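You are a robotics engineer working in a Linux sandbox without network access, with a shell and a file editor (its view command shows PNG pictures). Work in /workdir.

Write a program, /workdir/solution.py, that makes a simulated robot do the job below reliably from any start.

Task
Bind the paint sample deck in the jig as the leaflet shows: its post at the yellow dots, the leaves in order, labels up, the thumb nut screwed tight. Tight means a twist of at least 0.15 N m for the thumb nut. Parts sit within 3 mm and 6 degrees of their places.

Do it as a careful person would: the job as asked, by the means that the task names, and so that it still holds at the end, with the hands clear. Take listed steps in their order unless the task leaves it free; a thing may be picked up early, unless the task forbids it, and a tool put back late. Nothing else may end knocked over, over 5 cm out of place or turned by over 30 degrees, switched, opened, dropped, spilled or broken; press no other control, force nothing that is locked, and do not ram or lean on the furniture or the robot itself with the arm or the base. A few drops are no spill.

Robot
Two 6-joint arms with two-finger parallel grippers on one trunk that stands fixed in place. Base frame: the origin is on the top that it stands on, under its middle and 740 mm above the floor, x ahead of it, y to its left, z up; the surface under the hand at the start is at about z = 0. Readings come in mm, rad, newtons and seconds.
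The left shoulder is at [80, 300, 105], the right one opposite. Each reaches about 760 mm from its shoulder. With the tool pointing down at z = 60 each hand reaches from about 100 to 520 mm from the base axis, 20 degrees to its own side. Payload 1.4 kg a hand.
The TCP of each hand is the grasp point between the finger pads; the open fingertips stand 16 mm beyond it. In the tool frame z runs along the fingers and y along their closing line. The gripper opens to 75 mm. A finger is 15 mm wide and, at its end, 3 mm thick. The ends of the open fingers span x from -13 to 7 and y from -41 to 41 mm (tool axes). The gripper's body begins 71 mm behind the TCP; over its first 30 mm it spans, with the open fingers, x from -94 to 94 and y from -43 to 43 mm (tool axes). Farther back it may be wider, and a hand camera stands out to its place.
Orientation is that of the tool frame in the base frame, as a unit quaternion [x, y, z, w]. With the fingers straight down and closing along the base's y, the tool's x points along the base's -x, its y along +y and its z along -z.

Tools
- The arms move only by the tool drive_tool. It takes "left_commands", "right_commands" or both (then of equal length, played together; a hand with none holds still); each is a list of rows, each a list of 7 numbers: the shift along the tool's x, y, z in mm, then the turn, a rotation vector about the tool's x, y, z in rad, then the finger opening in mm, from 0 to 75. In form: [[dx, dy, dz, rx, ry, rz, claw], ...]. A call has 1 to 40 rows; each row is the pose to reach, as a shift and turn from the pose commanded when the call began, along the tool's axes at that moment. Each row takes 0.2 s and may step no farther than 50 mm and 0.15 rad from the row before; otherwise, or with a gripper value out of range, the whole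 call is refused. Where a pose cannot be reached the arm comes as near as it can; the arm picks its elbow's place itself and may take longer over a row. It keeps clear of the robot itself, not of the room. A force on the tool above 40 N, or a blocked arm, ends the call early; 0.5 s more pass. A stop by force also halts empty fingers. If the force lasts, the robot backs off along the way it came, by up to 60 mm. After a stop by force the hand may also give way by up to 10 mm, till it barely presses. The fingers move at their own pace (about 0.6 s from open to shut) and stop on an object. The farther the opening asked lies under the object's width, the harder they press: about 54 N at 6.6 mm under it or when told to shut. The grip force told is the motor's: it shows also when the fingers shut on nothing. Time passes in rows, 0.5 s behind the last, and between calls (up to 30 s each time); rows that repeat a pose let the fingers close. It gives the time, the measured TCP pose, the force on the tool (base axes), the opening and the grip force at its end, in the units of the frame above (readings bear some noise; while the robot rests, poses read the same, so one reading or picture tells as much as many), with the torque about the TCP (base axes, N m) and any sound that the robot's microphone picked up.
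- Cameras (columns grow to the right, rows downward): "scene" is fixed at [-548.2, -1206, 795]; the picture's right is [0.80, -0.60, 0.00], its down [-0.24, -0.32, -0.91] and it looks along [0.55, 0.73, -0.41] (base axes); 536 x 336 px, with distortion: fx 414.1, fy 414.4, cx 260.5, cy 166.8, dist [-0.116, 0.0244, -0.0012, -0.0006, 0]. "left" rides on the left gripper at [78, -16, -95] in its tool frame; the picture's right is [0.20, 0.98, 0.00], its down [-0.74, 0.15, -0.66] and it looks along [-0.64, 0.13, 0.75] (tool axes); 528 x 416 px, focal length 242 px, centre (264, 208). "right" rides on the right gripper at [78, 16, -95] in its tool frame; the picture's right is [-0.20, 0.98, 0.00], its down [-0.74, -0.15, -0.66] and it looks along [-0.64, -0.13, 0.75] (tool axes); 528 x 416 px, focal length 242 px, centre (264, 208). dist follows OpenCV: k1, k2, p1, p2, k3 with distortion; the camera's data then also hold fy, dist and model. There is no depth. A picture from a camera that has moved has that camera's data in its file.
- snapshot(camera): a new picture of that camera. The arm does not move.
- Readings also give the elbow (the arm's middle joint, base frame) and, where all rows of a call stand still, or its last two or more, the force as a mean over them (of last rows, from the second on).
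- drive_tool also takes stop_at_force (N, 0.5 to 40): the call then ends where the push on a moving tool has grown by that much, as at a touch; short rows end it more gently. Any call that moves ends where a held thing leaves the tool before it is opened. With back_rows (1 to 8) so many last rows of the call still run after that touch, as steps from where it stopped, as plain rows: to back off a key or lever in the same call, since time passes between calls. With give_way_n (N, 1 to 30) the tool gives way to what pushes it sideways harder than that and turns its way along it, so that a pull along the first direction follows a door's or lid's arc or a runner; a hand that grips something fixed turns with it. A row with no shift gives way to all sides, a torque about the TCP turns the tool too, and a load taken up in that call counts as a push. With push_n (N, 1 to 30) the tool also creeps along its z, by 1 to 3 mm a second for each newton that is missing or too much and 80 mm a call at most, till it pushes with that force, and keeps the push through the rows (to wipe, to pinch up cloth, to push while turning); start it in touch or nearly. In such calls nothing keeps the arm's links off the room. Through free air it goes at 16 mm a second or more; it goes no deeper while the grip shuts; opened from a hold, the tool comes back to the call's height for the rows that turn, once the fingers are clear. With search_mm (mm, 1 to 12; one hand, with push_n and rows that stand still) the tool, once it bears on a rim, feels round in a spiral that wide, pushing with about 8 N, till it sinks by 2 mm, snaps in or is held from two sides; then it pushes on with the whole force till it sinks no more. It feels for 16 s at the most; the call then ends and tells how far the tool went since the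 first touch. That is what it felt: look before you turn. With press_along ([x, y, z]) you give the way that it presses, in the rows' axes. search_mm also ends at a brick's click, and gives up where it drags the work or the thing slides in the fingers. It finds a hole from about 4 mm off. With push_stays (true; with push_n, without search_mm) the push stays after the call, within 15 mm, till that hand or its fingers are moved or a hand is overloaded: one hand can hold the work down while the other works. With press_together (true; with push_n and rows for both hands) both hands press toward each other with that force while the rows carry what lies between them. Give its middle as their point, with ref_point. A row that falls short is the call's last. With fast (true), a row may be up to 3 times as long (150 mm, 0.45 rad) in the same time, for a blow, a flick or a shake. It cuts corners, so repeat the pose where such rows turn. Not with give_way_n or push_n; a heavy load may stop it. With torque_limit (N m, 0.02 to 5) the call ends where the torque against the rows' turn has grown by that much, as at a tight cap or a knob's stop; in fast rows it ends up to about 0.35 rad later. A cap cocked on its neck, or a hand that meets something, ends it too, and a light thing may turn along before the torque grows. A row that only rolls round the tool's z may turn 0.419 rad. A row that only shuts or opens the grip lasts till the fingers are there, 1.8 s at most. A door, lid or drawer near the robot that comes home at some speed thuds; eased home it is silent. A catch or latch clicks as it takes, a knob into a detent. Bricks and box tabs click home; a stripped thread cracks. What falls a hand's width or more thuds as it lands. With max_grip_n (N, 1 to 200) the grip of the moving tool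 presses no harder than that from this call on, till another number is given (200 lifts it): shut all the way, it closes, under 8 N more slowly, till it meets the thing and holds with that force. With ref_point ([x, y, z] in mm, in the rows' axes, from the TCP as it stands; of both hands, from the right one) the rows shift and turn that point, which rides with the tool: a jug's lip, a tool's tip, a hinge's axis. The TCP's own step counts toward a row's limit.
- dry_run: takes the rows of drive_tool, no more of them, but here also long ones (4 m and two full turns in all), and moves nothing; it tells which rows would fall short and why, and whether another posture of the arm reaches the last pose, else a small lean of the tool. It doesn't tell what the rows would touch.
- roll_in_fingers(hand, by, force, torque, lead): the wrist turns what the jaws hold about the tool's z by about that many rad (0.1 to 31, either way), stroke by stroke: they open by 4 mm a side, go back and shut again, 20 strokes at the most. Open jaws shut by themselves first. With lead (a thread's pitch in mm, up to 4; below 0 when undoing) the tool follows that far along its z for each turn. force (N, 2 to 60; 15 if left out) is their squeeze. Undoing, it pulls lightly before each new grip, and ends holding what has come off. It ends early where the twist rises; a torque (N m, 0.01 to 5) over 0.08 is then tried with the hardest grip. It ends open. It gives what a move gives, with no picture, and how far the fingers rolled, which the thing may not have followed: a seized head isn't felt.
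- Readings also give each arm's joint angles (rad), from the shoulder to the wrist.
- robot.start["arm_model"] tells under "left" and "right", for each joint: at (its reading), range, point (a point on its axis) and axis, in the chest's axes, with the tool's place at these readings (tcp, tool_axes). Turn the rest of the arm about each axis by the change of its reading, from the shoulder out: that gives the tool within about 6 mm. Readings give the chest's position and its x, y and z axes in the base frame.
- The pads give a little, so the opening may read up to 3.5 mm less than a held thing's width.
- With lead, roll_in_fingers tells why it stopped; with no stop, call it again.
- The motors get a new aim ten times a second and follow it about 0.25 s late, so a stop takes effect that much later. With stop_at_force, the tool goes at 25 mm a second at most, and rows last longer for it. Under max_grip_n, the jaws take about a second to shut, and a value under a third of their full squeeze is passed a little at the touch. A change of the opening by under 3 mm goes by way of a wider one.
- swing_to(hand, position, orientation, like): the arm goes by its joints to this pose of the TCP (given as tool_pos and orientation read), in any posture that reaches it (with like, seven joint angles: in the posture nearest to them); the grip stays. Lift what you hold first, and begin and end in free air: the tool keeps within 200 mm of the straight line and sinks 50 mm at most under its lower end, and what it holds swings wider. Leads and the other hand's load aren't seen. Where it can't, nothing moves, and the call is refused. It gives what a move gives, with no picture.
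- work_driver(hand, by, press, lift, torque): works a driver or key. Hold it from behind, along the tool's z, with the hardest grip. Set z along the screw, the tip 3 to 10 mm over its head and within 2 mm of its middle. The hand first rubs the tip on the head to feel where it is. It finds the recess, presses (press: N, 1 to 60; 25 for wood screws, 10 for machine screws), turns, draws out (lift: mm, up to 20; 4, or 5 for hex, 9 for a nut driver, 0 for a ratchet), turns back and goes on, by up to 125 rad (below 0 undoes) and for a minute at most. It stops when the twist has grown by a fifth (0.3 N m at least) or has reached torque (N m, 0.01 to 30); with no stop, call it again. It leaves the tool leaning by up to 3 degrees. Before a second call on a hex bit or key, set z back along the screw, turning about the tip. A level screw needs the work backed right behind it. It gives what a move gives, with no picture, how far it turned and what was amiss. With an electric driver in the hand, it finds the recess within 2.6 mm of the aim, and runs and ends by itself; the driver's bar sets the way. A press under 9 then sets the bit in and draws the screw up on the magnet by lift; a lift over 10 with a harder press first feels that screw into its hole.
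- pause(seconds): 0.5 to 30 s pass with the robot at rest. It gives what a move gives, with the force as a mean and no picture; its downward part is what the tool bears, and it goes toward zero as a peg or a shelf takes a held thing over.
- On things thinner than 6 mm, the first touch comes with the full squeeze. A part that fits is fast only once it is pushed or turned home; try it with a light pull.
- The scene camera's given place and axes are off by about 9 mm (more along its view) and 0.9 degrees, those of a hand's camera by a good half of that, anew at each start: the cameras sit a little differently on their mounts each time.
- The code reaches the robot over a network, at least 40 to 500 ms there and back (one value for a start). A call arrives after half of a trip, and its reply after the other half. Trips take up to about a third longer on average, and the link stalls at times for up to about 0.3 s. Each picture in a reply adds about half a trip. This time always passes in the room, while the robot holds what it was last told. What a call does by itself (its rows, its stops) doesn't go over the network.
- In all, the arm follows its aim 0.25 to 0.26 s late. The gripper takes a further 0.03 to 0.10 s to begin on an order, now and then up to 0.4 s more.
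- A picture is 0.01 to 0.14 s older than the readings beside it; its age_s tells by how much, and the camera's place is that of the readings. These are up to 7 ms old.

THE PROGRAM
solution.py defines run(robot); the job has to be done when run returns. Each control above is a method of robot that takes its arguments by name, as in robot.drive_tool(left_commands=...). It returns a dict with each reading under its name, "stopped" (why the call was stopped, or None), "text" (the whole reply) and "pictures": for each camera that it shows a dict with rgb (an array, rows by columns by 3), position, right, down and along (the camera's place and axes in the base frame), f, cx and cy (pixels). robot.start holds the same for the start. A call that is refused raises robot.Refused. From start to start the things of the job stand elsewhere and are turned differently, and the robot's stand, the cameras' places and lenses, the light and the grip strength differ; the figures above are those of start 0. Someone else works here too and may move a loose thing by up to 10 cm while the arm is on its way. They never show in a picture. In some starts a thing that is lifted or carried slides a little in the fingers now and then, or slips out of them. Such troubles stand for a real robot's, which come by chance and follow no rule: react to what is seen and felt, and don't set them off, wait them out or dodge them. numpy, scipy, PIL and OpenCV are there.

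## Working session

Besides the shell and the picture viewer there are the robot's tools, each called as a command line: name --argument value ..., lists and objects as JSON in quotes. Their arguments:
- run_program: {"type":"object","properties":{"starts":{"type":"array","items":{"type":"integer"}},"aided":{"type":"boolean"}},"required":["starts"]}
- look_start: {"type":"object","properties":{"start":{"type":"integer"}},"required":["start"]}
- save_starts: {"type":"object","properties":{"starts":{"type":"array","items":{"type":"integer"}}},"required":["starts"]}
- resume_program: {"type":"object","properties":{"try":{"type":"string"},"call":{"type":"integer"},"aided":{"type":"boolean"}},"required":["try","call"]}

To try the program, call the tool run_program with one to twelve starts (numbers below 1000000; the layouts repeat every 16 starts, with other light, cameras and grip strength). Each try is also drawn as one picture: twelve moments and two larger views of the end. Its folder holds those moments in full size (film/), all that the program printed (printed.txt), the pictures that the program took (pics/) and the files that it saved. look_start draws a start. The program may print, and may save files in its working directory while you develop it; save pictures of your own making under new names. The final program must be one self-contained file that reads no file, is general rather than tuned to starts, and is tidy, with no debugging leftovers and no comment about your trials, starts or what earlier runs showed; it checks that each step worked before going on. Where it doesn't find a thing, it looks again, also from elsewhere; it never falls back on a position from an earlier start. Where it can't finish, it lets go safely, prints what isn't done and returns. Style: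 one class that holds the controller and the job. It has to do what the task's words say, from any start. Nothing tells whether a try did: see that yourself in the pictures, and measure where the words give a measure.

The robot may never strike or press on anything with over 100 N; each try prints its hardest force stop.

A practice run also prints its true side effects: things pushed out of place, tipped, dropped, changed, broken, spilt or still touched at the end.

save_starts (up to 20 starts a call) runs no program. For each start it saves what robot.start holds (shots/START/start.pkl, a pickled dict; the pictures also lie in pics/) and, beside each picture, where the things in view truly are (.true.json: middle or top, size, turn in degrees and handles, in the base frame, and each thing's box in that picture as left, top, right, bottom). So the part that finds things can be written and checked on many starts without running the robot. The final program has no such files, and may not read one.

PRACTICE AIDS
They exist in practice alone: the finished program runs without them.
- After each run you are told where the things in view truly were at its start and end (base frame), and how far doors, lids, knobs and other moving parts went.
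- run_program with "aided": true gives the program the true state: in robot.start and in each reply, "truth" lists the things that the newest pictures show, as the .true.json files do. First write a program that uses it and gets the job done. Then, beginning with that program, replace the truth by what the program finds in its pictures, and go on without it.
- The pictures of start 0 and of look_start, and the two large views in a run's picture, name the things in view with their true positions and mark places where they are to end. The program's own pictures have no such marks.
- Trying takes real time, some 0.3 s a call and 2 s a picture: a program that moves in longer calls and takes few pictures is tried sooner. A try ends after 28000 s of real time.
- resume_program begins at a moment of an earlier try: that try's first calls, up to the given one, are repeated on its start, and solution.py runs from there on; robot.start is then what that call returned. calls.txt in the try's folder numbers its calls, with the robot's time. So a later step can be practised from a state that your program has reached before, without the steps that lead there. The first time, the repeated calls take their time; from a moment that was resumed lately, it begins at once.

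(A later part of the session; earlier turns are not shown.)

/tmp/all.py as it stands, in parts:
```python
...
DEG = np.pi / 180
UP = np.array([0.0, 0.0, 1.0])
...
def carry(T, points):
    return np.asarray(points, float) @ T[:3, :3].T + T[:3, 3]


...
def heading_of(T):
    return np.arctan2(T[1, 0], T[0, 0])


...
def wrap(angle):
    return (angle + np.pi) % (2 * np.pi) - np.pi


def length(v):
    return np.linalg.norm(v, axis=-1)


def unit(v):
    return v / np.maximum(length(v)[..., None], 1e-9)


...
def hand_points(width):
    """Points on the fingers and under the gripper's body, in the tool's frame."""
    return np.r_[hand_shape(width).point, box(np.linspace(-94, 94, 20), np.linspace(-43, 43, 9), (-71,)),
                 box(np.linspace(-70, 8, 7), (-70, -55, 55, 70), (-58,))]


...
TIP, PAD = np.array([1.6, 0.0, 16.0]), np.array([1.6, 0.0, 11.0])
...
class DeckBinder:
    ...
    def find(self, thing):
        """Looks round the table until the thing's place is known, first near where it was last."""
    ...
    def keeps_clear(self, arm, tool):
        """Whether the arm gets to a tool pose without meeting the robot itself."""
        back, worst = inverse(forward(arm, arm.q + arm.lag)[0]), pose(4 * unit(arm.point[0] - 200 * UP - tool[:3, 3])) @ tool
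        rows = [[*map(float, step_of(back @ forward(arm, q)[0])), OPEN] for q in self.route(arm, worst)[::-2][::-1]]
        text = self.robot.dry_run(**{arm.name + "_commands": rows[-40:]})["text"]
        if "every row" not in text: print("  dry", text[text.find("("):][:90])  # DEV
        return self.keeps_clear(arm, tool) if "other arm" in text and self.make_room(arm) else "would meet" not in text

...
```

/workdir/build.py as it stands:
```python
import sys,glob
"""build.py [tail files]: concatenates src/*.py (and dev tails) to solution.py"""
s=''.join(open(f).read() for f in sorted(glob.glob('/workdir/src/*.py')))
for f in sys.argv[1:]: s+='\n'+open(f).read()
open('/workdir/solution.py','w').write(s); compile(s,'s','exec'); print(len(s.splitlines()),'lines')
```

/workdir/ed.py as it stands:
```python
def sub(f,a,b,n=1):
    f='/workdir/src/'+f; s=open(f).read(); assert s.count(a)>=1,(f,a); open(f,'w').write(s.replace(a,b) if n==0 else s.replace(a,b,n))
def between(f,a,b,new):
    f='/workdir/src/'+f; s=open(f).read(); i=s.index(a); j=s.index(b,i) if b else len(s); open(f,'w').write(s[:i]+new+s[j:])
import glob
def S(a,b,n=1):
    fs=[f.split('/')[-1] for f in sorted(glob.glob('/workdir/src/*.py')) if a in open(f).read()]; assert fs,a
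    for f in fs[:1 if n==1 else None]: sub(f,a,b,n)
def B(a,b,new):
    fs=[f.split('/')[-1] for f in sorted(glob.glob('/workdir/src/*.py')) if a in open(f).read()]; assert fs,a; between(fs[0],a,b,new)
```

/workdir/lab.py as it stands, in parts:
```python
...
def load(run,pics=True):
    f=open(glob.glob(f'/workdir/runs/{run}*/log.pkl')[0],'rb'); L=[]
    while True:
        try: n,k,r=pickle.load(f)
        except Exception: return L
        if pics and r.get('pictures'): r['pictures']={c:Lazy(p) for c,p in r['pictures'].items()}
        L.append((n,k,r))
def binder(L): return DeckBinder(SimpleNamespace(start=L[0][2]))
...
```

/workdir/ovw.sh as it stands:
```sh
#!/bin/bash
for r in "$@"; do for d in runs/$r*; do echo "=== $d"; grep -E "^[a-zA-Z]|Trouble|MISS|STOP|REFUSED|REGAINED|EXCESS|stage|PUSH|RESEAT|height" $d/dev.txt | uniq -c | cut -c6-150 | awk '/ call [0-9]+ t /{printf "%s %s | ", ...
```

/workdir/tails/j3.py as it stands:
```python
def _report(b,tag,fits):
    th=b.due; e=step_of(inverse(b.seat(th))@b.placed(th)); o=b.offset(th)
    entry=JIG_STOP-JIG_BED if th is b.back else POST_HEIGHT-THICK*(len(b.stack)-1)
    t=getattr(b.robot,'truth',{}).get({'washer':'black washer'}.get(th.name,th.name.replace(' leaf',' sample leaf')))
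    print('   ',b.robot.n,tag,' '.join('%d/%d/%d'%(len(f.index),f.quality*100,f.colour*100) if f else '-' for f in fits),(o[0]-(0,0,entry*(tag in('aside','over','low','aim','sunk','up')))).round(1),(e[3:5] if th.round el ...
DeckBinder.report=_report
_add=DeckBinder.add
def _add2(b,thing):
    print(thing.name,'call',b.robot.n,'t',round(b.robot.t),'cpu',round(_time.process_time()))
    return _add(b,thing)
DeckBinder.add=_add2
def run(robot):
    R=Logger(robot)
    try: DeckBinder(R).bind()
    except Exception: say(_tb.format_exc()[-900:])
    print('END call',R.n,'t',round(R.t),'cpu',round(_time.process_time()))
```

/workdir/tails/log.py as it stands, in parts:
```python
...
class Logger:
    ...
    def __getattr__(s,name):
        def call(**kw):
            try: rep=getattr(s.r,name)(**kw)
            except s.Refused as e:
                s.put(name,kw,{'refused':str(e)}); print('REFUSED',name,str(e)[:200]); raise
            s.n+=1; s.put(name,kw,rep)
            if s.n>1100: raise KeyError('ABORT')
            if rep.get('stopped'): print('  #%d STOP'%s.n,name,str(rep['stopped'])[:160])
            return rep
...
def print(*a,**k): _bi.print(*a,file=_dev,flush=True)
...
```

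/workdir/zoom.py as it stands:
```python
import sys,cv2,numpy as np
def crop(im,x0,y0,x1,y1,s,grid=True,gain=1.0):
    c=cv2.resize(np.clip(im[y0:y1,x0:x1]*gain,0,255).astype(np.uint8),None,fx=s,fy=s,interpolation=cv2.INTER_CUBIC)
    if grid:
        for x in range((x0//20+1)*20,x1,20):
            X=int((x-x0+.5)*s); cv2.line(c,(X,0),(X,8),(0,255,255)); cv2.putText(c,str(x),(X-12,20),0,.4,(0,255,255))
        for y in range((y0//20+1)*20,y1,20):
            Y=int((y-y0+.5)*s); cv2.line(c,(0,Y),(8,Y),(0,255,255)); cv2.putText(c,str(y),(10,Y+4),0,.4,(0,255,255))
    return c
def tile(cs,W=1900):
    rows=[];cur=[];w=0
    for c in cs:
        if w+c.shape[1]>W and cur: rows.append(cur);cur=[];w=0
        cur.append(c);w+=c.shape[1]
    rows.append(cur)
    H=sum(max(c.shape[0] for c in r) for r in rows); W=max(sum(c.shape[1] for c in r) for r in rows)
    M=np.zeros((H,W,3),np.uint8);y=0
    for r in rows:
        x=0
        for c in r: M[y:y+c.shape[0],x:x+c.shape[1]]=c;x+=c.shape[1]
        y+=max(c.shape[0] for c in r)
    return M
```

run_program --starts '[337]' --aided true

```text
start 337: the program ran to its end; ended at 45 s after 900 calls; force stops 0; side effects: none; picture: runs/031_start337/film.png
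truly, at the start (base frame, mm): binding jig middle [330.0, 50.0, 31.0], turned -90.0 degrees; back cover middle [453.0, -213.0, 38.0], turned 180.0 degrees; purple sample leaf middle [309.0, 300.0, 20.0], turned -96.0 degrees; blue sample leaf middle [385.0, -213.0, 20.0], turned 180.0 degrees; teal sample leaf middle [323.0, 435.0, 20.0], turned -96.0 degrees; green sample leaf middle [294.0, 165.0, 20.0], turned -96.0 degrees; yellow sample leaf middle [521.0, -213.0, 20.0], turned 180.0 degrees; orange sample leaf middle [316.0, 368.0, 20.0], turned -96.0 degrees; red sample leaf middle [301.0, 233.0, 20.0], turned -96.0 degrees; front cover middle [317.0, -213.0, 20.0], turned 180.0 degrees; thumb nut middle [151.0, -316.0, 7.0], turned -171.0 degrees; leaf board middle [309.0, 300.0, 9.0], turned -96.0 degrees; cover board middle [385.0, -213.0, 12.0], turned 180.0 degrees; blue printed t-shirt middle [415.0, -437.0, 37.0], its own corners (two of the hem, then the upper outer ends) [[335.0, -445.0, 6.0], [408.0, -429.0, 5.0], [461.0, -537.0, 5.0], [359.0, -367.0, 5.0]], the middle of its top edge [507.0, -461.0, 6.0], 20% lying open; shirt tub middle [420.0, -450.0, 45.0], turned -90.0 degrees; sample deck leaflet middle [549.0, 157.0, 133.0], turned -93.0 degrees
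truly, at the end (base frame, mm): binding jig middle [330.0, 50.0, 31.0], turned -90.0 degrees; back cover middle [453.0, -213.0, 38.0], turned 180.0 degrees; purple sample leaf middle [309.0, 300.0, 20.0], turned -96.0 degrees; blue sample leaf middle [385.0, -213.0, 20.0], turned 180.0 degrees; teal sample leaf middle [323.0, 435.0, 20.0], turned -96.0 degrees; green sample leaf middle [294.0, 165.0, 20.0], turned -96.0 degrees; yellow sample leaf middle [521.0, -213.0, 20.0], turned 180.0 degrees; orange sample leaf middle [316.0, 368.0, 20.0], turned -96.0 degrees; red sample leaf middle [301.0, 233.0, 20.0], turned -96.0 degrees; front cover middle [317.0, -213.0, 20.0], turned 180.0 degrees; thumb nut middle [151.0, -316.0, 7.0], turned -171.0 degrees; leaf board middle [309.0, 300.0, 9.0], turned -96.0 degrees; cover board middle [385.0, -213.0, 12.0], turned 180.0 degrees; blue printed t-shirt middle [415.0, -437.0, 37.0], its own corners (two of the hem, then the upper outer ends) [[335.0, -445.0, 6.0], [408.0, -429.0, 5.0], [461.0, -537.0, 5.0], [359.0, -367.0, 5.0]], the middle of its top edge [507.0, -461.0, 6.0], 20% lying open; shirt tub middle [420.0, -450.0, 45.0], turned -90.0 degrees; sample deck leaflet middle [549.0, 157.0, 133.0], turned -93.0 degrees
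```

```bash
cd /workdir && cat > t40.py <<'E'
from lab import *
out,point,mount=pickle.load(open('runs/031_start337/dry.pkl','rb'))
L=load('030_start337'); arm=binder(L).arms[1]
import collections
print(collections.Counter((t[t.find('(row')+5:][:42] if 'every' not in t else 'ok') for T,q,t in out).most_common(8))
R=[]
for T,q,t in out:
    ok='every' in t
    if not ok and 'would meet' not in t: continue
    d=T[:2,3]-point[0,:2]; pad=carry(T,PAD); e=pad[:2]-point[0,:2]; a=np.arctan2(e[1],e[0])
    lead=wrap(heading_of(T)-np.pi-a); out_=T[:2,2]@unit(e)
    rad=lambda p:length(carry(T,p)[...,:2]-point[0,:2])
    R.append((ok,length(e),lead/DEG,out_,q[1]/DEG,q[2]/DEG,q[3]/DEG,q[4]/DEG,rad(-90*UP),rad(mount[:3,3]),rad(-170*UP),rad(hand_points(35)).min(),a/DEG))
R=np.array(R); pickle.dump(R,open('/tmp/R.pkl','wb')); ok=R[:,0]>0; print(len(R),ok.sum())
for j,n in enumerate('r lead out q1 q2 q3 q4 body cam wrist hmin a'.split(),1): print(n,np.percentile(R[ok,j],(0,5,50,95,100)),np.percentile(R[~ok,j],(0,5,50,95,100)))
s=R[(R[:,1]<98)]; s=s[np.argsort(s[:,2])]
print(np.round(s[s[:,0]>0][:,1:],1))
E
timeout 100 python3 t40.py
```

```text
[("2: the arm would meet the robot's body; sh", 691), ("3: the arm would meet the robot's body; sh", 155), ('ok', 53), ('2: joint 6 at its end (1 is at the shoulde', 1)]
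899 53
r [ 88.12  92.65 112.92 124.15 124.79] [ 75.02  77.45  98.47 122.34 124.97]
lead [-76.89 -62.88 -34.4   60.65  65.87] [-149.38 -123.63    7.86  127.44  149.05]
out [-0.47 -0.44 -0.22  0.02  0.06] [-0.5  -0.27  0.05  0.48  0.65]
q1 [-33.09 -25.68  -1.32  10.11  11.69] [-87.8  -61.98 -35.78  -1.46  12.05]
q2 [129.99 130.51 138.78 148.54 151.65] [130.5  139.64 153.58 161.2  164.78]
q3 [53.79 56.56 61.5  65.78 66.5 ] [50.74 55.84 62.79 74.12 83.13]
q4 [ 77.32  79.64  86.66 100.96 104.53] [ 45.94  64.22  90.28 114.44 134.24]
body [ 93.3  107.88 138.33 163.06 166.48] [ 21.18  55.05  95.35 134.83 158.94]
cam [ 63.27  74.51  94.01 117.64 139.66] [  2.28  28.08  98.56 160.4  193.46]
wrist [ 88.71 108.55 163.91 198.6  202.03] [ 12.11  43.63  98.01 157.94 198.67]
hmin [ 8.62 18.74 51.21 69.21 71.31] [ 0.42  2.6  20.51 51.57 70.55]
a [-66.6  -60.74  -6.26  61.47  67.03] [-69.96 -65.08  -1.57  63.38  69.97]
[[ 90.3 -49.5  -0.2 -10.5 145.   61.2  83.2 113.   85.6 132.4  26.   49.8]
 [ 96.2 -42.6  -0.  -25.4 148.5  59.6  88.6 101.4  80.5 104.7  22.3  63.4]
 [ 88.1 -41.1  -0.2 -10.1 144.8  60.8  84.5 112.5  76.8 132.4  15.    3.4]
 [ 93.3 -26.2  -0.2 -14.4 144.4  60.6  87.3 112.2  63.3 126.4   8.6  -7.4]
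 [ 91.6 -20.2  -0.4   0.2 139.2  62.6  86.5 129.8  72.5 159.5  31.7 -11.5]]
```

```bash
cd /workdir && cat > t41.py <<'E'
from lab import *
D=pickle.load(open('/tmp/dry.pkl','rb')); R=[]
for bad,T,q,p,m in D:
    rad=lambda x:length(carry(T,x)[...,:2]-p[:2]); R.append((not bad,rad(-90*UP),rad(m[:3,3]),q[1]/DEG,T[2,3]))
R=np.array(R); ok=R[:,0]>0
print(np.percentile(R[ok,1:],(0,5,20,50),axis=0)); print(np.percentile(R[~ok,1:],(50,80,95,100),axis=0))
for b,c in((90,55),(95,60),(100,60)): print(b,c,((R[:,1]>b)&(R[:,2]>c))[ok].mean(),((R[:,1]>b)&(R[:,2]>c))[~ok].mean())
E
timeout 100 python3 t41.py; python3 - <<'E'
import json,glob
for f in sorted(glob.glob('/workdir/shots/*/pics/*scene.true.json'))[:20]:
    d=json.load(open(f)); d=d['things'] if isinstance(d,dict) else d
    print(f.split('/')[3],[(t['name'][:9],t.get('centre'),t.get('size')) for t in d if 'tub' in t['name'] or 'jig' in t['name']])
E
```

```text
[[ 62.36  42.06 -53.63  10.44]
 [ 70.29  43.4  -47.54  20.12]
 [ 87.27  55.69 -40.46  42.01]
 [116.72 102.76 -33.48  69.1 ]]
[[ 78.91  90.78 -45.15  43.3 ]
 [ 91.96 122.91 -22.76  69.47]
 [112.19 149.75  -1.38  74.26]
 [148.06 209.34  16.47 109.99]]
90 55 0.7407407407407407 0.1809635722679201
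95 60 0.7037037037037037 0.10301605953779867
100 60 0.7037037037037037 0.0654132393262828
0 [('binding j', [330.0, 50.0, 31.0], [90.0, 190.0, 61.0]), ('shirt tub', [420.0, -450.0, 45.0], [215.0, 275.0, 90.0])]
1 [('binding j', [330.0, 50.0, 31.0], [90.0, 190.0, 61.0]), ('shirt tub', [420.0, -450.0, 45.0], [215.0, 275.0, 90.0])]
10 [('binding j', [330.0, 50.0, 31.0], [90.0, 190.0, 61.0]), ('shirt tub', [420.0, -450.0, 45.0], [215.0, 275.0, 90.0])]
11 [('binding j', [353.0, 42.0, 31.0], [90.0, 190.0, 61.0]), ('shirt tub', [420.0, -450.0, 45.0], [215.0, 275.0, 90.0])]
12 [('binding j', [330.0, 50.0, 31.0], [90.0, 190.0, 61.0]), ('shirt tub', [420.0, -450.0, 45.0], [215.0, 275.0, 90.0])]
13 [('binding j', [330.0, 50.0, 31.0], [90.0, 190.0, 61.0]), ('shirt tub', [420.0, -450.0, 45.0], [215.0, 275.0, 90.0])]
14 [('binding j', [330.0, 50.0, 31.0], [90.0, 190.0, 61.0]), ('shirt tub', [420.0, -450.0, 45.0], [215.0, 275.0, 90.0])]
15 [('binding j', [280.0, 50.0, 31.0], [90.0, 190.0, 61.0]), ('shirt tub', [370.0, -450.0, 45.0], [215.0, 275.0, 90.0])]
2 [('binding j', [330.0, 50.0, 31.0], [90.0, 190.0, 61.0]), ('shirt tub', [420.0, -450.0, 45.0], [215.0, 275.0, 90.0])]
3 [('binding j', [330.0, 50.0, 31.0], [90.0, 190.0, 61.0]), ('shirt tub', [420.0, -450.0, 45.0], [215.0, 275.0, 90.0])]
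4 [('binding j', [330.0, 50.0, 31.0], [90.0, 190.0, 61.0]), ('shirt tub', [420.0, -450.0, 45.0], [215.0, 275.0, 90.0])]
5 [('binding j', [280.0, 50.0, 31.0], [90.0, 190.0, 61.0]), ('shirt tub', [370.0, -450.0, 45.0], [215.0, 275.0, 90.0])]
6 [('binding j', [330.0, 50.0, 31.0], [90.0, 190.0, 61.0]), ('shirt tub', [420.0, -450.0, 45.0], [215.0, 275.0, 90.0])]
7 [('binding j', [280.0, 50.0, 31.0], [90.0, 190.0, 61.0]), ('shirt tub', [370.0, -450.0, 45.0], [215.0, 275.0, 90.0])]
8 [('binding j', [330.0, 50.0, 31.0], [90.0, 190.0, 61.0]), ('shirt tub', [420.0, -450.0, 45.0], [215.0, 275.0, 90.0])]
9 [('binding j', [330.0, 50.0, 31.0], [90.0, 190.0, 61.0]), ('shirt tub', [420.0, -450.0, 45.0], [215.0, 275.0, 90.0])]
```

```bash
cd /workdir && python3 - <<'E'
from ed import *
S('''(2, 11.0, -1.0), (1, 9.0, -2.5)):''','''(2, 11.0, -1.0), (2, 9.0, -2.5), (1, 9.0, -5.0)):''')
E
sed -i 's/if s.n>1100/if s.n>2000/' tails/log.py; sed -i 's/|height"/|height|Error"/' ovw.sh; python3 build.py tails/log.py tails/j3.py
```

```text
1522 lines
```

run_program --starts '[369,368,371,375,376,377,378,383]' --aided true

```text
start 369: the program ran to its end; ended at 947 s after 1396 calls; force stops 0; side effects: none; picture: runs/032_start369/film.png
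truly, at the start (base frame, mm): binding jig middle [330.0, 50.0, 31.0], turned -90.0 degrees; back cover middle [453.0, -213.0, 38.0], turned 180.0 degrees; purple sample leaf middle [309.0, 300.0, 20.0], turned -96.0 degrees; blue sample leaf middle [385.0, -213.0, 20.0], turned 180.0 degrees; teal sample leaf middle [323.0, 435.0, 20.0], turned -96.0 degrees; green sample leaf middle [294.0, 165.0, 20.0], turned -96.0 degrees; yellow sample leaf middle [521.0, -213.0, 20.0], turned 180.0 degrees; orange sample leaf middle [316.0, 368.0, 20.0], turned -96.0 degrees; red sample leaf middle [301.0, 233.0, 20.0], turned -96.0 degrees; front cover middle [317.0, -213.0, 20.0], turned 180.0 degrees; thumb nut middle [151.0, -316.0, 7.0], turned -171.0 degrees; leaf board middle [309.0, 300.0, 9.0], turned -96.0 degrees; cover board middle [385.0, -213.0, 12.0], turned 180.0 degrees; blue printed t-shirt middle [415.0, -437.0, 37.0], its own corners (two of the hem, then the upper outer ends) [[335.0, -445.0, 6.0], [408.0, -429.0, 5.0], [461.0, -537.0, 5.0], [359.0, -367.0, 5.0]], the middle of its top edge [507.0, -461.0, 6.0], 20% lying open; shirt tub middle [420.0, -450.0, 45.0], turned -90.0 degrees; sample deck leaflet middle [549.0, 157.0, 133.0], turned -93.0 degrees
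truly, at the end (base frame, mm): binding jig middle [330.0, 50.0, 31.0], turned -90.0 degrees; back cover middle [330.0, 50.0, 45.0], turned -91.0 degrees; purple sample leaf middle [330.0, 50.0, 31.0], turned -91.0 degrees; blue sample leaf middle [329.0, 50.0, 34.0], turned -91.0 degrees; teal sample leaf middle [329.0, 50.0, 37.0], turned -91.0 degrees; green sample leaf middle [329.0, 50.0, 40.0], turned -90.0 degrees; yellow sample leaf middle [329.0, 50.0, 43.0], turned -90.0 degrees; orange sample leaf middle [329.0, 50.0, 46.0], turned -90.0 degrees; red sample leaf middle [329.0, 50.0, 49.0], turned -90.0 degrees; front cover middle [329.0, 50.0, 52.0], turned -90.0 degrees; thumb nut middle [387.0, 49.0, 63.0], turned -136.0 degrees; leaf board middle [309.0, 300.0, 9.0], turned -96.0 degrees; cover board middle [385.0, -213.0, 12.0], turned -180.0 degrees; blue printed t-shirt middle [415.0, -437.0, 37.0], its own corners (two of the hem, then the upper outer ends) [[334.0, -445.0, 6.0], [408.0, -428.0, 5.0], [460.0, -537.0, 5.0], [359.0, -367.0, 5.0]], the middle of its top edge [507.0, -461.0, 6.0], 20% lying open; shirt tub middle [420.0, -450.0, 45.0], turned -90.0 degrees; sample deck leaflet middle [549.0, 157.0, 133.0], turned -93.0 degrees
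truly, parts that move: yellow gift box front wall turns from 90 (shut) to 0 (open) degrees: -0 at the start, -0 to -0 on the way, -0 at the end; yellow gift box back wall turns from 90 (shut) to 0 (open) degrees: -0 at the start, -0 to -0 on the way, -0 at the end; yellow gift box left back ear turns from 90 (shut) to 0 (open) degrees: 0 at the start, 0 to 0 on the way, 0 at the end; yellow gift box lid turns from 90 (shut) to 0 (open) degrees: -0 at the start, -0 to -0 on the way, -0 at the end

start 368: the program ran to its end; ended at 1394 s after 841 calls; force stops 0; side effects: none; picture: runs/032_start368/film.png
truly, at the start (base frame, mm): binding jig middle [330.0, 50.0, 31.0], turned -90.0 degrees; back cover middle [594.0, -219.0, 20.0], turned 169.0 degrees; purple sample leaf middle [282.0, 293.0, 20.0], turned -80.0 degrees; blue sample leaf middle [385.0, -213.0, 20.0], turned 180.0 degrees; teal sample leaf middle [260.0, 427.0, 20.0], turned -80.0 degrees; green sample leaf middle [305.0, 159.0, 20.0], turned -80.0 degrees; yellow sample leaf middle [521.0, -213.0, 20.0], turned 180.0 degrees; orange sample leaf middle [271.0, 360.0, 20.0], turned -80.0 degrees; red sample leaf middle [293.0, 226.0, 20.0], turned -80.0 degrees; front cover middle [317.0, -213.0, 20.0], turned 180.0 degrees; black washer middle [247.0, -178.0, 20.0], turned 180.0 degrees; thumb nut middle [239.0, -223.0, 15.0], turned -122.0 degrees; cover board middle [385.0, -213.0, 12.0], turned 180.0 degrees; leaf board middle [282.0, 293.0, 9.0], turned -80.0 degrees; blue printed t-shirt middle [415.0, -437.0, 37.0], its own corners (two of the hem, then the upper outer ends) [[335.0, -445.0, 6.0], [408.0, -429.0, 5.0], [461.0, -537.0, 5.0], [359.0, -367.0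, 5.0]], the middle of its top edge [507.0, -461.0, 6.0], 20% lying open; shirt tub middle [420.0, -450.0, 45.0], turned -90.0 degrees
truly, at the end (base frame, mm): binding jig middle [330.0, 50.0, 31.0], turned -90.0 degrees; back cover middle [245.0, 103.0, 34.0], turned 103.0 degrees; purple sample leaf middle [247.0, 104.0, 20.0], turned 104.0 degrees; blue sample leaf middle [246.0, 104.0, 23.0], turned 104.0 degrees; teal sample leaf middle [246.0, 104.0, 26.0], turned 104.0 degrees; green sample leaf middle [246.0, 105.0, 29.0], turned 104.0 degrees; yellow sample leaf middle [245.0, 105.0, 31.0], turned 104.0 degrees; orange sample leaf middle [244.0, 105.0, 34.0], turned 104.0 degrees; red sample leaf middle [244.0, 107.0, 37.0], turned 109.0 degrees; front cover middle [243.0, 107.0, 40.0], turned 108.0 degrees; black washer middle [188.0, 90.0, 32.0], turned -19.0 degrees; thumb nut middle [187.0, 89.0, 40.0], turned 15.0 degrees; leaf board middle [283.0, 293.0, 9.0], turned -80.0 degrees; cover board middle [385.0, -213.0, 12.0], turned -180.0 degrees; blue printed t-shirt middle [415.0, -437.0, 37.0], its own corners (two of the hem, then the upper outer ends) [[335.0, -445.0, 6.0], [408.0, -429.0, 5.0], [461.0, -537.0, 5.0], [359.0, -367.0, 5.0]], the middle of its top edge [507.0, -461.0, 6.0], 20% lying open; shirt tub middle [420.0, -450.0, 45.0], turned -90.0 degrees

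start 371: the program ran to its end; ended at 800 s after 528 calls; force stops 0; side effects: none; picture: runs/032_start371/film.png
truly, at the start (base frame, mm): binding jig middle [330.0, 50.0, 31.0], turned -90.0 degrees; back cover middle [600.0, -210.0, 20.0], turned -7.0 degrees; purple sample leaf middle [272.0, 307.0, 20.0], turned -78.0 degrees; blue sample leaf middle [385.0, -213.0, 20.0], turned -180.0 degrees; teal sample leaf middle [244.0, 440.0, 20.0], turned -78.0 degrees; green sample leaf middle [301.0, 174.0, 20.0], turned -78.0 degrees; yellow sample leaf middle [521.0, -213.0, 20.0], turned -180.0 degrees; orange sample leaf middle [258.0, 374.0, 20.0], turned -78.0 degrees; red sample leaf middle [287.0, 241.0, 20.0], turned -78.0 degrees; front cover middle [317.0, -213.0, 20.0], turned -180.0 degrees; black washer middle [247.0, -178.0, 20.0], turned -180.0 degrees; cover board middle [385.0, -213.0, 12.0], turned -180.0 degrees; blue printed t-shirt middle [415.0, -437.0, 37.0], its own corners (two of the hem, then the upper outer ends) [[335.0, -445.0, 6.0], [408.0, -429.0, 5.0], [461.0, -537.0, 5.0], [359.0, -367.0, 5.0]], the middle of its top edge [507.0, -461.0, 6.0], 20% lying open; leaf board middle [272.0, 307.0, 9.0], turned -78.0 degrees; shirt tub middle [420.0, -450.0, 45.0], turned -90.0 degrees; sample deck leaflet middle [564.0, 135.0, 133.0], turned -92.0 degrees
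truly, at the end (base frame, mm): binding jig middle [330.0, 50.0, 31.0], turned -90.0 degrees; back cover middle [330.0, 50.0, 45.0], turned -91.0 degrees; purple sample leaf middle [330.0, 50.0, 31.0], turned -90.0 degrees; blue sample leaf middle [330.0, 50.0, 34.0], turned -90.0 degrees; teal sample leaf middle [329.0, 50.0, 37.0], turned -90.0 degrees; green sample leaf middle [329.0, 50.0, 40.0], turned -90.0 degrees; yellow sample leaf middle [330.0, 50.0, 43.0], turned -90.0 degrees; orange sample leaf middle [329.0, 50.0, 46.0], turned -90.0 degrees; red sample leaf middle [329.0, 50.0, 49.0], turned -90.0 degrees; front cover middle [329.0, 50.0, 52.0], turned -90.0 degrees; thumb nut middle [387.0, 49.0, 63.0], turned -81.0 degrees; leaf board middle [272.0, 307.0, 9.0], turned -78.0 degrees; cover board middle [385.0, -213.0, 12.0], turned -180.0 degrees; blue printed t-shirt middle [415.0, -437.0, 37.0], its own corners (two of the hem, then the upper outer ends) [[335.0, -445.0, 6.0], [408.0, -429.0, 5.0], [461.0, -537.0, 5.0], [359.0, -367.0, 5.0]], the middle of its top edge [507.0, -461.0, 6.0], 20% lying open; shirt tub middle [420.0, -450.0, 45.0], turned -90.0 degrees; sample deck leaflet middle [564.0, 135.0, 133.0], turned -92.0 degrees

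start 375: the program ran to its end; ended at 781 s after 519 calls; force stops 0; side effects: none; picture: runs/032_start375/film.png
truly, at the start (base frame, mm): binding jig middle [280.0, 50.0, 31.0], turned -90.0 degrees; back cover middle [116.0, -105.0, 20.0], turned 169.0 degrees; purple sample leaf middle [247.0, 310.0, 20.0], turned -89.0 degrees; blue sample leaf middle [333.0, -216.0, 20.0], turned -177.0 degrees; teal sample leaf middle [244.0, 446.0, 20.0], turned -89.0 degrees; green sample leaf middle [250.0, 174.0, 20.0], turned -89.0 degrees; yellow sample leaf middle [469.0, -210.0, 20.0], turned -177.0 degrees; orange sample leaf middle [245.0, 378.0, 20.0], turned -89.0 degrees; red sample leaf middle [248.0, 242.0, 20.0], turned -89.0 degrees; front cover middle [265.0, -220.0, 20.0], turned -177.0 degrees; cover board middle [333.0, -216.0, 12.0], turned -177.0 degrees; blue printed t-shirt middle [365.0, -437.0, 37.0], its own corners (two of the hem, then the upper outer ends) [[285.0, -445.0, 6.0], [358.0, -429.0, 5.0], [411.0, -537.0, 5.0], [309.0, -367.0, 5.0]], the middle of its top edge [457.0, -461.0, 6.0], 20% lying open; shirt tub middle [370.0, -450.0, 45.0], turned -90.0 degrees; sample deck leaflet middle [508.0, 147.0, 133.0], turned -85.0 degrees; leaf board middle [247.0, 310.0, 9.0], turned -89.0 degrees; yellow gift box lid middle [420.0, 420.0, -188.0], turned to -0.0 degrees (shut 90.0, open 0.0)
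truly, at the end (base frame, mm): binding jig middle [280.0, 50.0, 31.0], turned -90.0 degrees; back cover middle [280.0, 50.0, 45.0], turned -91.0 degrees; purple sample leaf middle [280.0, 50.0, 31.0], turned -90.0 degrees; blue sample leaf middle [280.0, 50.0, 34.0], turned -90.0 degrees; teal sample leaf middle [280.0, 49.0, 37.0], turned -90.0 degrees; green sample leaf middle [280.0, 49.0, 40.0], turned -90.0 degrees; yellow sample leaf middle [280.0, 49.0, 43.0], turned -90.0 degrees; orange sample leaf middle [280.0, 49.0, 46.0], turned -90.0 degrees; red sample leaf middle [280.0, 49.0, 49.0], turned -90.0 degrees; front cover middle [280.0, 50.0, 52.0], turned -90.0 degrees; black washer middle [337.0, 49.0, 55.0], turned 157.0 degrees; thumb nut middle [337.0, 49.0, 63.0], turned 92.0 degrees; leaf board middle [247.0, 310.0, 9.0], turned -89.0 degrees; cover board middle [333.0, -217.0, 12.0], turned -177.0 degrees; blue printed t-shirt middle [365.0, -437.0, 37.0], its own corners (two of the hem, then the upper outer ends) [[285.0, -445.0, 6.0], [358.0, -429.0, 5.0], [411.0, -537.0, 5.0], [309.0, -367.0, 5.0]], the middle of its top edge [457.0, -461.0, 6.0], 20% lying open; shirt tub middle [370.0, -450.0, 45.0], turned -90.0 degrees
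truly, parts that move: yellow gift box lid turns from 90 (shut) to 0 (open) degrees: -0 at the start, -0 to -0 on the way, -0 at the end; yellow gift box back wall turns from 90 (shut) to 0 (open) degrees: -0 at the start, -0 to -0 on the way, -0 at the end; yellow gift box front wall turns from 90 (shut) to 0 (open) degrees: -0 at the start, -0 to -0 on the way, -0 at the end; yellow gift box left side turns from 90 (shut) to 0 (open) degrees: 0 at the start, 0 to 0 on the way, 0 at the end; yellow gift box left back ear turns from 90 (shut) to 0 (open) degrees: 0 at the start, 0 to 0 on the way, 0 at the end

start 376: the program ran to its end; ended at 714 s after 494 calls; force stops 1, the hardest at 40 N; side effects: none; picture: runs/032_start376/film.png
truly, at the start (base frame, mm): binding jig middle [330.0, 50.0, 31.0], turned -90.0 degrees; back cover middle [182.0, -190.0, 25.0], turned 150.0 degrees; purple sample leaf middle [311.0, 312.0, 20.0], turned -85.0 degrees; blue sample leaf middle [380.0, -213.0, 20.0], turned -179.0 degrees; teal sample leaf middle [300.0, 447.0, 20.0], turned -85.0 degrees; green sample leaf middle [322.0, 176.0, 20.0], turned -85.0 degrees; yellow sample leaf middle [516.0, -211.0, 20.0], turned -179.0 degrees; orange sample leaf middle [306.0, 380.0, 20.0], turned -85.0 degrees; red sample leaf middle [316.0, 244.0, 20.0], turned -85.0 degrees; front cover middle [313.0, -214.0, 20.0], turned -179.0 degrees; black washer middle [242.0, -181.0, 20.0], turned -179.0 degrees; thumb nut middle [245.0, -357.0, 7.0], turned -61.0 degrees; cover board middle [380.0, -213.0, 12.0], turned -179.0 degrees; leaf board middle [311.0, 312.0, 9.0], turned -85.0 degrees; blue printed t-shirt middle [415.0, -437.0, 37.0],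 its own corners (two of the hem, then the upper outer ends) [[335.0, -445.0, 6.0], [408.0, -429.0, 5.0], [461.0, -537.0, 5.0], [359.0, -367.0, 5.0]], the middle of its top edge [507.0, -461.0, 6.0], 20% lying open; shirt tub middle [420.0, -450.0, 45.0], turned -90.0 degrees
truly, at the end (base frame, mm): binding jig middle [330.0, 50.0, 31.0], turned -90.0 degrees; back cover middle [329.0, 50.0, 45.0], turned -90.0 degrees; purple sample leaf middle [329.0, 50.0, 31.0], turned -90.0 degrees; blue sample leaf middle [329.0, 50.0, 34.0], turned -90.0 degrees; teal sample leaf middle [329.0, 50.0, 37.0], turned -90.0 degrees; green sample leaf middle [329.0, 50.0, 40.0], turned -90.0 degrees; yellow sample leaf middle [329.0, 50.0, 43.0], turned -90.0 degrees; orange sample leaf middle [329.0, 50.0, 46.0], turned -90.0 degrees; red sample leaf middle [329.0, 50.0, 49.0], turned -90.0 degrees; front cover middle [329.0, 50.0, 52.0], turned -90.0 degrees; black washer middle [386.0, 49.0, 55.0], turned 171.0 degrees; thumb nut middle [386.0, 49.0, 63.0], turned 178.0 degrees; leaf board middle [311.0, 312.0, 9.0], turned -85.0 degrees; cover board middle [380.0, -213.0, 12.0], turned -179.0 degrees; blue printed t-shirt middle [415.0, -438.0, 37.0], its own corners (two of the hem, then the upper outer ends) [[335.0, -445.0, 6.0], [408.0, -429.0, 5.0], [461.0, -537.0, 5.0], [359.0, -367.0, 5.0]], the middle of its top edge [507.0, -461.0, 6.0], 20% lying open; shirt tub middle [420.0, -450.0, 45.0], turned -90.0 degrees

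start 377: the program ran to its end; ended at 751 s after 476 calls; force stops 0; side effects: none; picture: runs/032_start377/film.png
truly, at the start (base frame, mm): binding jig middle [330.0, 50.0, 31.0], turned -90.0 degrees; back cover middle [453.0, -213.0, 38.0], turned 180.0 degrees; purple sample leaf middle [331.0, 297.0, 20.0], turned -93.0 degrees; blue sample leaf middle [385.0, -213.0, 20.0], turned 180.0 degrees; teal sample leaf middle [337.0, 433.0, 20.0], turned -93.0 degrees; green sample leaf middle [325.0, 161.0, 20.0], turned -93.0 degrees; yellow sample leaf middle [521.0, -213.0, 20.0], turned 180.0 degrees; orange sample leaf middle [334.0, 365.0, 20.0], turned -93.0 degrees; red sample leaf middle [328.0, 229.0, 20.0], turned -93.0 degrees; front cover middle [317.0, -213.0, 20.0], turned 180.0 degrees; thumb nut middle [261.0, -306.0, 10.0], turned -151.0 degrees; leaf board middle [331.0, 297.0, 9.0], turned -93.0 degrees; cover board middle [385.0, -213.0, 12.0], turned 180.0 degrees; blue printed t-shirt middle [415.0, -437.0, 37.0], its own corners (two of the hem, then the upper outer ends) [[335.0, -445.0, 6.0], [408.0, -429.0, 5.0], [461.0, -537.0, 5.0], [359.0, -367.0, 5.0]], the middle of its top edge [507.0, -461.0, 6.0], 20% lying open; shirt tub middle [420.0, -450.0, 45.0], turned -90.0 degrees; sample deck leaflet middle [572.0, 206.0, 133.0], turned -87.0 degrees
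truly, at the end (base frame, mm): binding jig middle [330.0, 50.0, 31.0], turned -90.0 degrees; back cover middle [330.0, 50.0, 45.0], turned -90.0 degrees; purple sample leaf middle [330.0, 50.0, 31.0], turned -91.0 degrees; blue sample leaf middle [329.0, 50.0, 34.0], turned -91.0 degrees; teal sample leaf middle [329.0, 50.0, 37.0], turned -90.0 degrees; green sample leaf middle [329.0, 50.0, 40.0], turned -90.0 degrees; yellow sample leaf middle [329.0, 50.0, 43.0], turned -90.0 degrees; orange sample leaf middle [329.0, 50.0, 46.0], turned -90.0 degrees; red sample leaf middle [329.0, 50.0, 49.0], turned -90.0 degrees; front cover middle [329.0, 50.0, 52.0], turned -90.0 degrees; thumb nut middle [387.0, 50.0, 63.0], turned 160.0 degrees; leaf board middle [331.0, 297.0, 9.0], turned -93.0 degrees; cover board middle [385.0, -213.0, 12.0], turned -180.0 degrees; blue printed t-shirt middle [415.0, -437.0, 37.0], its own corners (two of the hem, then the upper outer ends) [[335.0, -445.0, 6.0], [408.0, -429.0, 5.0], [461.0, -537.0, 5.0], [359.0, -367.0, 5.0]], the middle of its top edge [507.0, -461.0, 6.0], 20% lying open; shirt tub middle [420.0, -450.0, 45.0], turned -90.0 degrees; sample deck leaflet middle [572.0, 206.0, 133.0], turned -87.0 degrees

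start 378: the program ran to its end; ended at 632 s after 437 calls; force stops 0; side effects: none; picture: runs/032_start378/film.png
truly, at the start (base frame, mm): binding jig middle [330.0, 50.0, 31.0], turned -90.0 degrees; back cover middle [453.0, -213.0, 38.0], turned 180.0 degrees; purple sample leaf middle [339.0, 311.0, 20.0], turned -96.0 degrees; blue sample leaf middle [385.0, -213.0, 20.0], turned 180.0 degrees; teal sample leaf middle [353.0, 446.0, 20.0], turned -96.0 degrees; green sample leaf middle [325.0, 175.0, 20.0], turned -96.0 degrees; yellow sample leaf middle [521.0, -213.0, 20.0], turned 180.0 degrees; orange sample leaf middle [346.0, 378.0, 20.0], turned -96.0 degrees; red sample leaf middle [332.0, 243.0, 20.0], turned -96.0 degrees; front cover middle [317.0, -213.0, 20.0], turned 180.0 degrees; thumb nut middle [220.0, -308.0, 8.0], turned -68.0 degrees; leaf board middle [339.0, 311.0, 9.0], turned -96.0 degrees; cover board middle [385.0, -213.0, 12.0], turned 180.0 degrees; blue printed t-shirt middle [415.0, -437.0, 37.0], its own corners (two of the hem, then the upper outer ends) [[335.0, -445.0, 6.0], [408.0, -429.0, 5.0], [461.0, -537.0, 5.0], [359.0, -367.0, 5.0]], the middle of its top edge [507.0, -461.0, 6.0], 20% lying open; shirt tub middle [420.0, -450.0, 45.0], turned -90.0 degrees; sample deck leaflet middle [570.0, 129.0, 133.0], turned -94.0 degrees
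truly, at the end (base frame, mm): binding jig middle [330.0, 50.0, 31.0], turned -90.0 degrees; back cover middle [330.0, 52.0, 48.0], turned -90.0 degrees; purple sample leaf middle [329.0, 50.0, 34.0], turned -90.0 degrees; blue sample leaf middle [329.0, 50.0, 37.0], turned -90.0 degrees; teal sample leaf middle [330.0, 50.0, 40.0], turned -90.0 degrees; green sample leaf middle [329.0, 50.0, 43.0], turned -90.0 degrees; yellow sample leaf middle [329.0, 51.0, 46.0], turned -90.0 degrees; orange sample leaf middle [329.0, 51.0, 49.0], turned -90.0 degrees; red sample leaf middle [329.0, 52.0, 52.0], turned -87.0 degrees; front cover middle [329.0, 52.0, 55.0], turned -87.0 degrees; black washer middle [386.0, 52.0, 57.0], turned 157.0 degrees; thumb nut middle [387.0, 54.0, 65.0], turned 179.0 degrees; leaf board middle [339.0, 311.0, 9.0], turned -96.0 degrees; cover board middle [384.0, -213.0, 12.0], turned 180.0 degrees; blue printed t-shirt middle [415.0, -437.0, 37.0], its own corners (two of the hem, then the upper outer ends) [[335.0, -445.0, 6.0], [408.0, -429.0, 5.0], [461.0, -537.0, 5.0], [359.0, -367.0, 5.0]], the middle of its top edge [507.0, -461.0, 6.0], 20% lying open; shirt tub middle [420.0, -450.0, 45.0], turned -90.0 degrees

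start 383: the program ran to its end; ended at 1425 s after 1056 calls; force stops 0; side effects: none; picture: runs/032_start383/film.png
truly, at the start (base frame, mm): binding jig middle [280.0, 50.0, 31.0], turned -90.0 degrees; back cover middle [109.0, -143.0, 23.0], turned 131.0 degrees; purple sample leaf middle [281.0, 307.0, 20.0], turned -94.0 degrees; blue sample leaf middle [335.0, -213.0, 20.0], turned -180.0 degrees; teal sample leaf middle [290.0, 443.0, 20.0], turned -94.0 degrees; green sample leaf middle [273.0, 172.0, 20.0], turned -94.0 degrees; yellow sample leaf middle [471.0, -213.0, 20.0], turned -180.0 degrees; orange sample leaf middle [286.0, 375.0, 20.0], turned -94.0 degrees; red sample leaf middle [277.0, 239.0, 20.0], turned -94.0 degrees; front cover middle [267.0, -213.0, 20.0], turned -180.0 degrees; thumb nut middle [156.0, -284.0, 10.0], turned -141.0 degrees; cover board middle [335.0, -213.0, 12.0], turned -180.0 degrees; leaf board middle [281.0, 307.0, 9.0], turned -94.0 degrees; blue printed t-shirt middle [365.0, -437.0, 37.0], its own corners (two of the hem, then the upper outer ends) [[285.0, -445.0, 6.0], [358.0, -429.0, 5.0], [411.0, -537.0, 5.0], [309.0, -367.0, 5.0]], the middle of its top edge [457.0, -461.0, 6.0], 20% lying open; sample deck leaflet middle [506.0, 159.0, 133.0], turned -87.0 degrees; shirt tub middle [370.0, -450.0, 45.0], turned -90.0 degrees
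truly, at the end (base frame, mm): binding jig middle [229.0, 69.0, 31.0], turned -89.0 degrees; back cover middle [229.0, 70.0, 45.0], turned -89.0 degrees; purple sample leaf middle [228.0, 69.0, 31.0], turned -89.0 degrees; blue sample leaf middle [228.0, 70.0, 34.0], turned -89.0 degrees; teal sample leaf middle [229.0, 70.0, 37.0], turned -89.0 degrees; green sample leaf middle [229.0, 70.0, 40.0], turned -89.0 degrees; yellow sample leaf middle [230.0, 70.0, 43.0], turned -89.0 degrees; orange sample leaf middle [228.0, 70.0, 46.0], turned -89.0 degrees; red sample leaf middle [229.0, 70.0, 49.0], turned -89.0 degrees; front cover middle [228.0, 70.0, 52.0], turned -89.0 degrees; thumb nut middle [285.0, 70.0, 63.0], turned 117.0 degrees; leaf board middle [281.0, 307.0, 9.0], turned -94.0 degrees; cover board middle [335.0, -214.0, 12.0], turned -180.0 degrees; blue printed t-shirt middle [365.0, -437.0, 37.0], its own corners (two of the hem, then the upper outer ends) [[285.0, -445.0, 6.0], [358.0, -429.0, 5.0], [411.0, -537.0, 5.0], [309.0, -367.0, 5.0]], the middle of its top edge [457.0, -461.0, 6.0], 20% lying open; shirt tub middle [370.0, -450.0, 45.0], turned -90.0 degrees; sample deck leaflet middle [506.0, 159.0, 133.0], turned -87.0 degrees
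```

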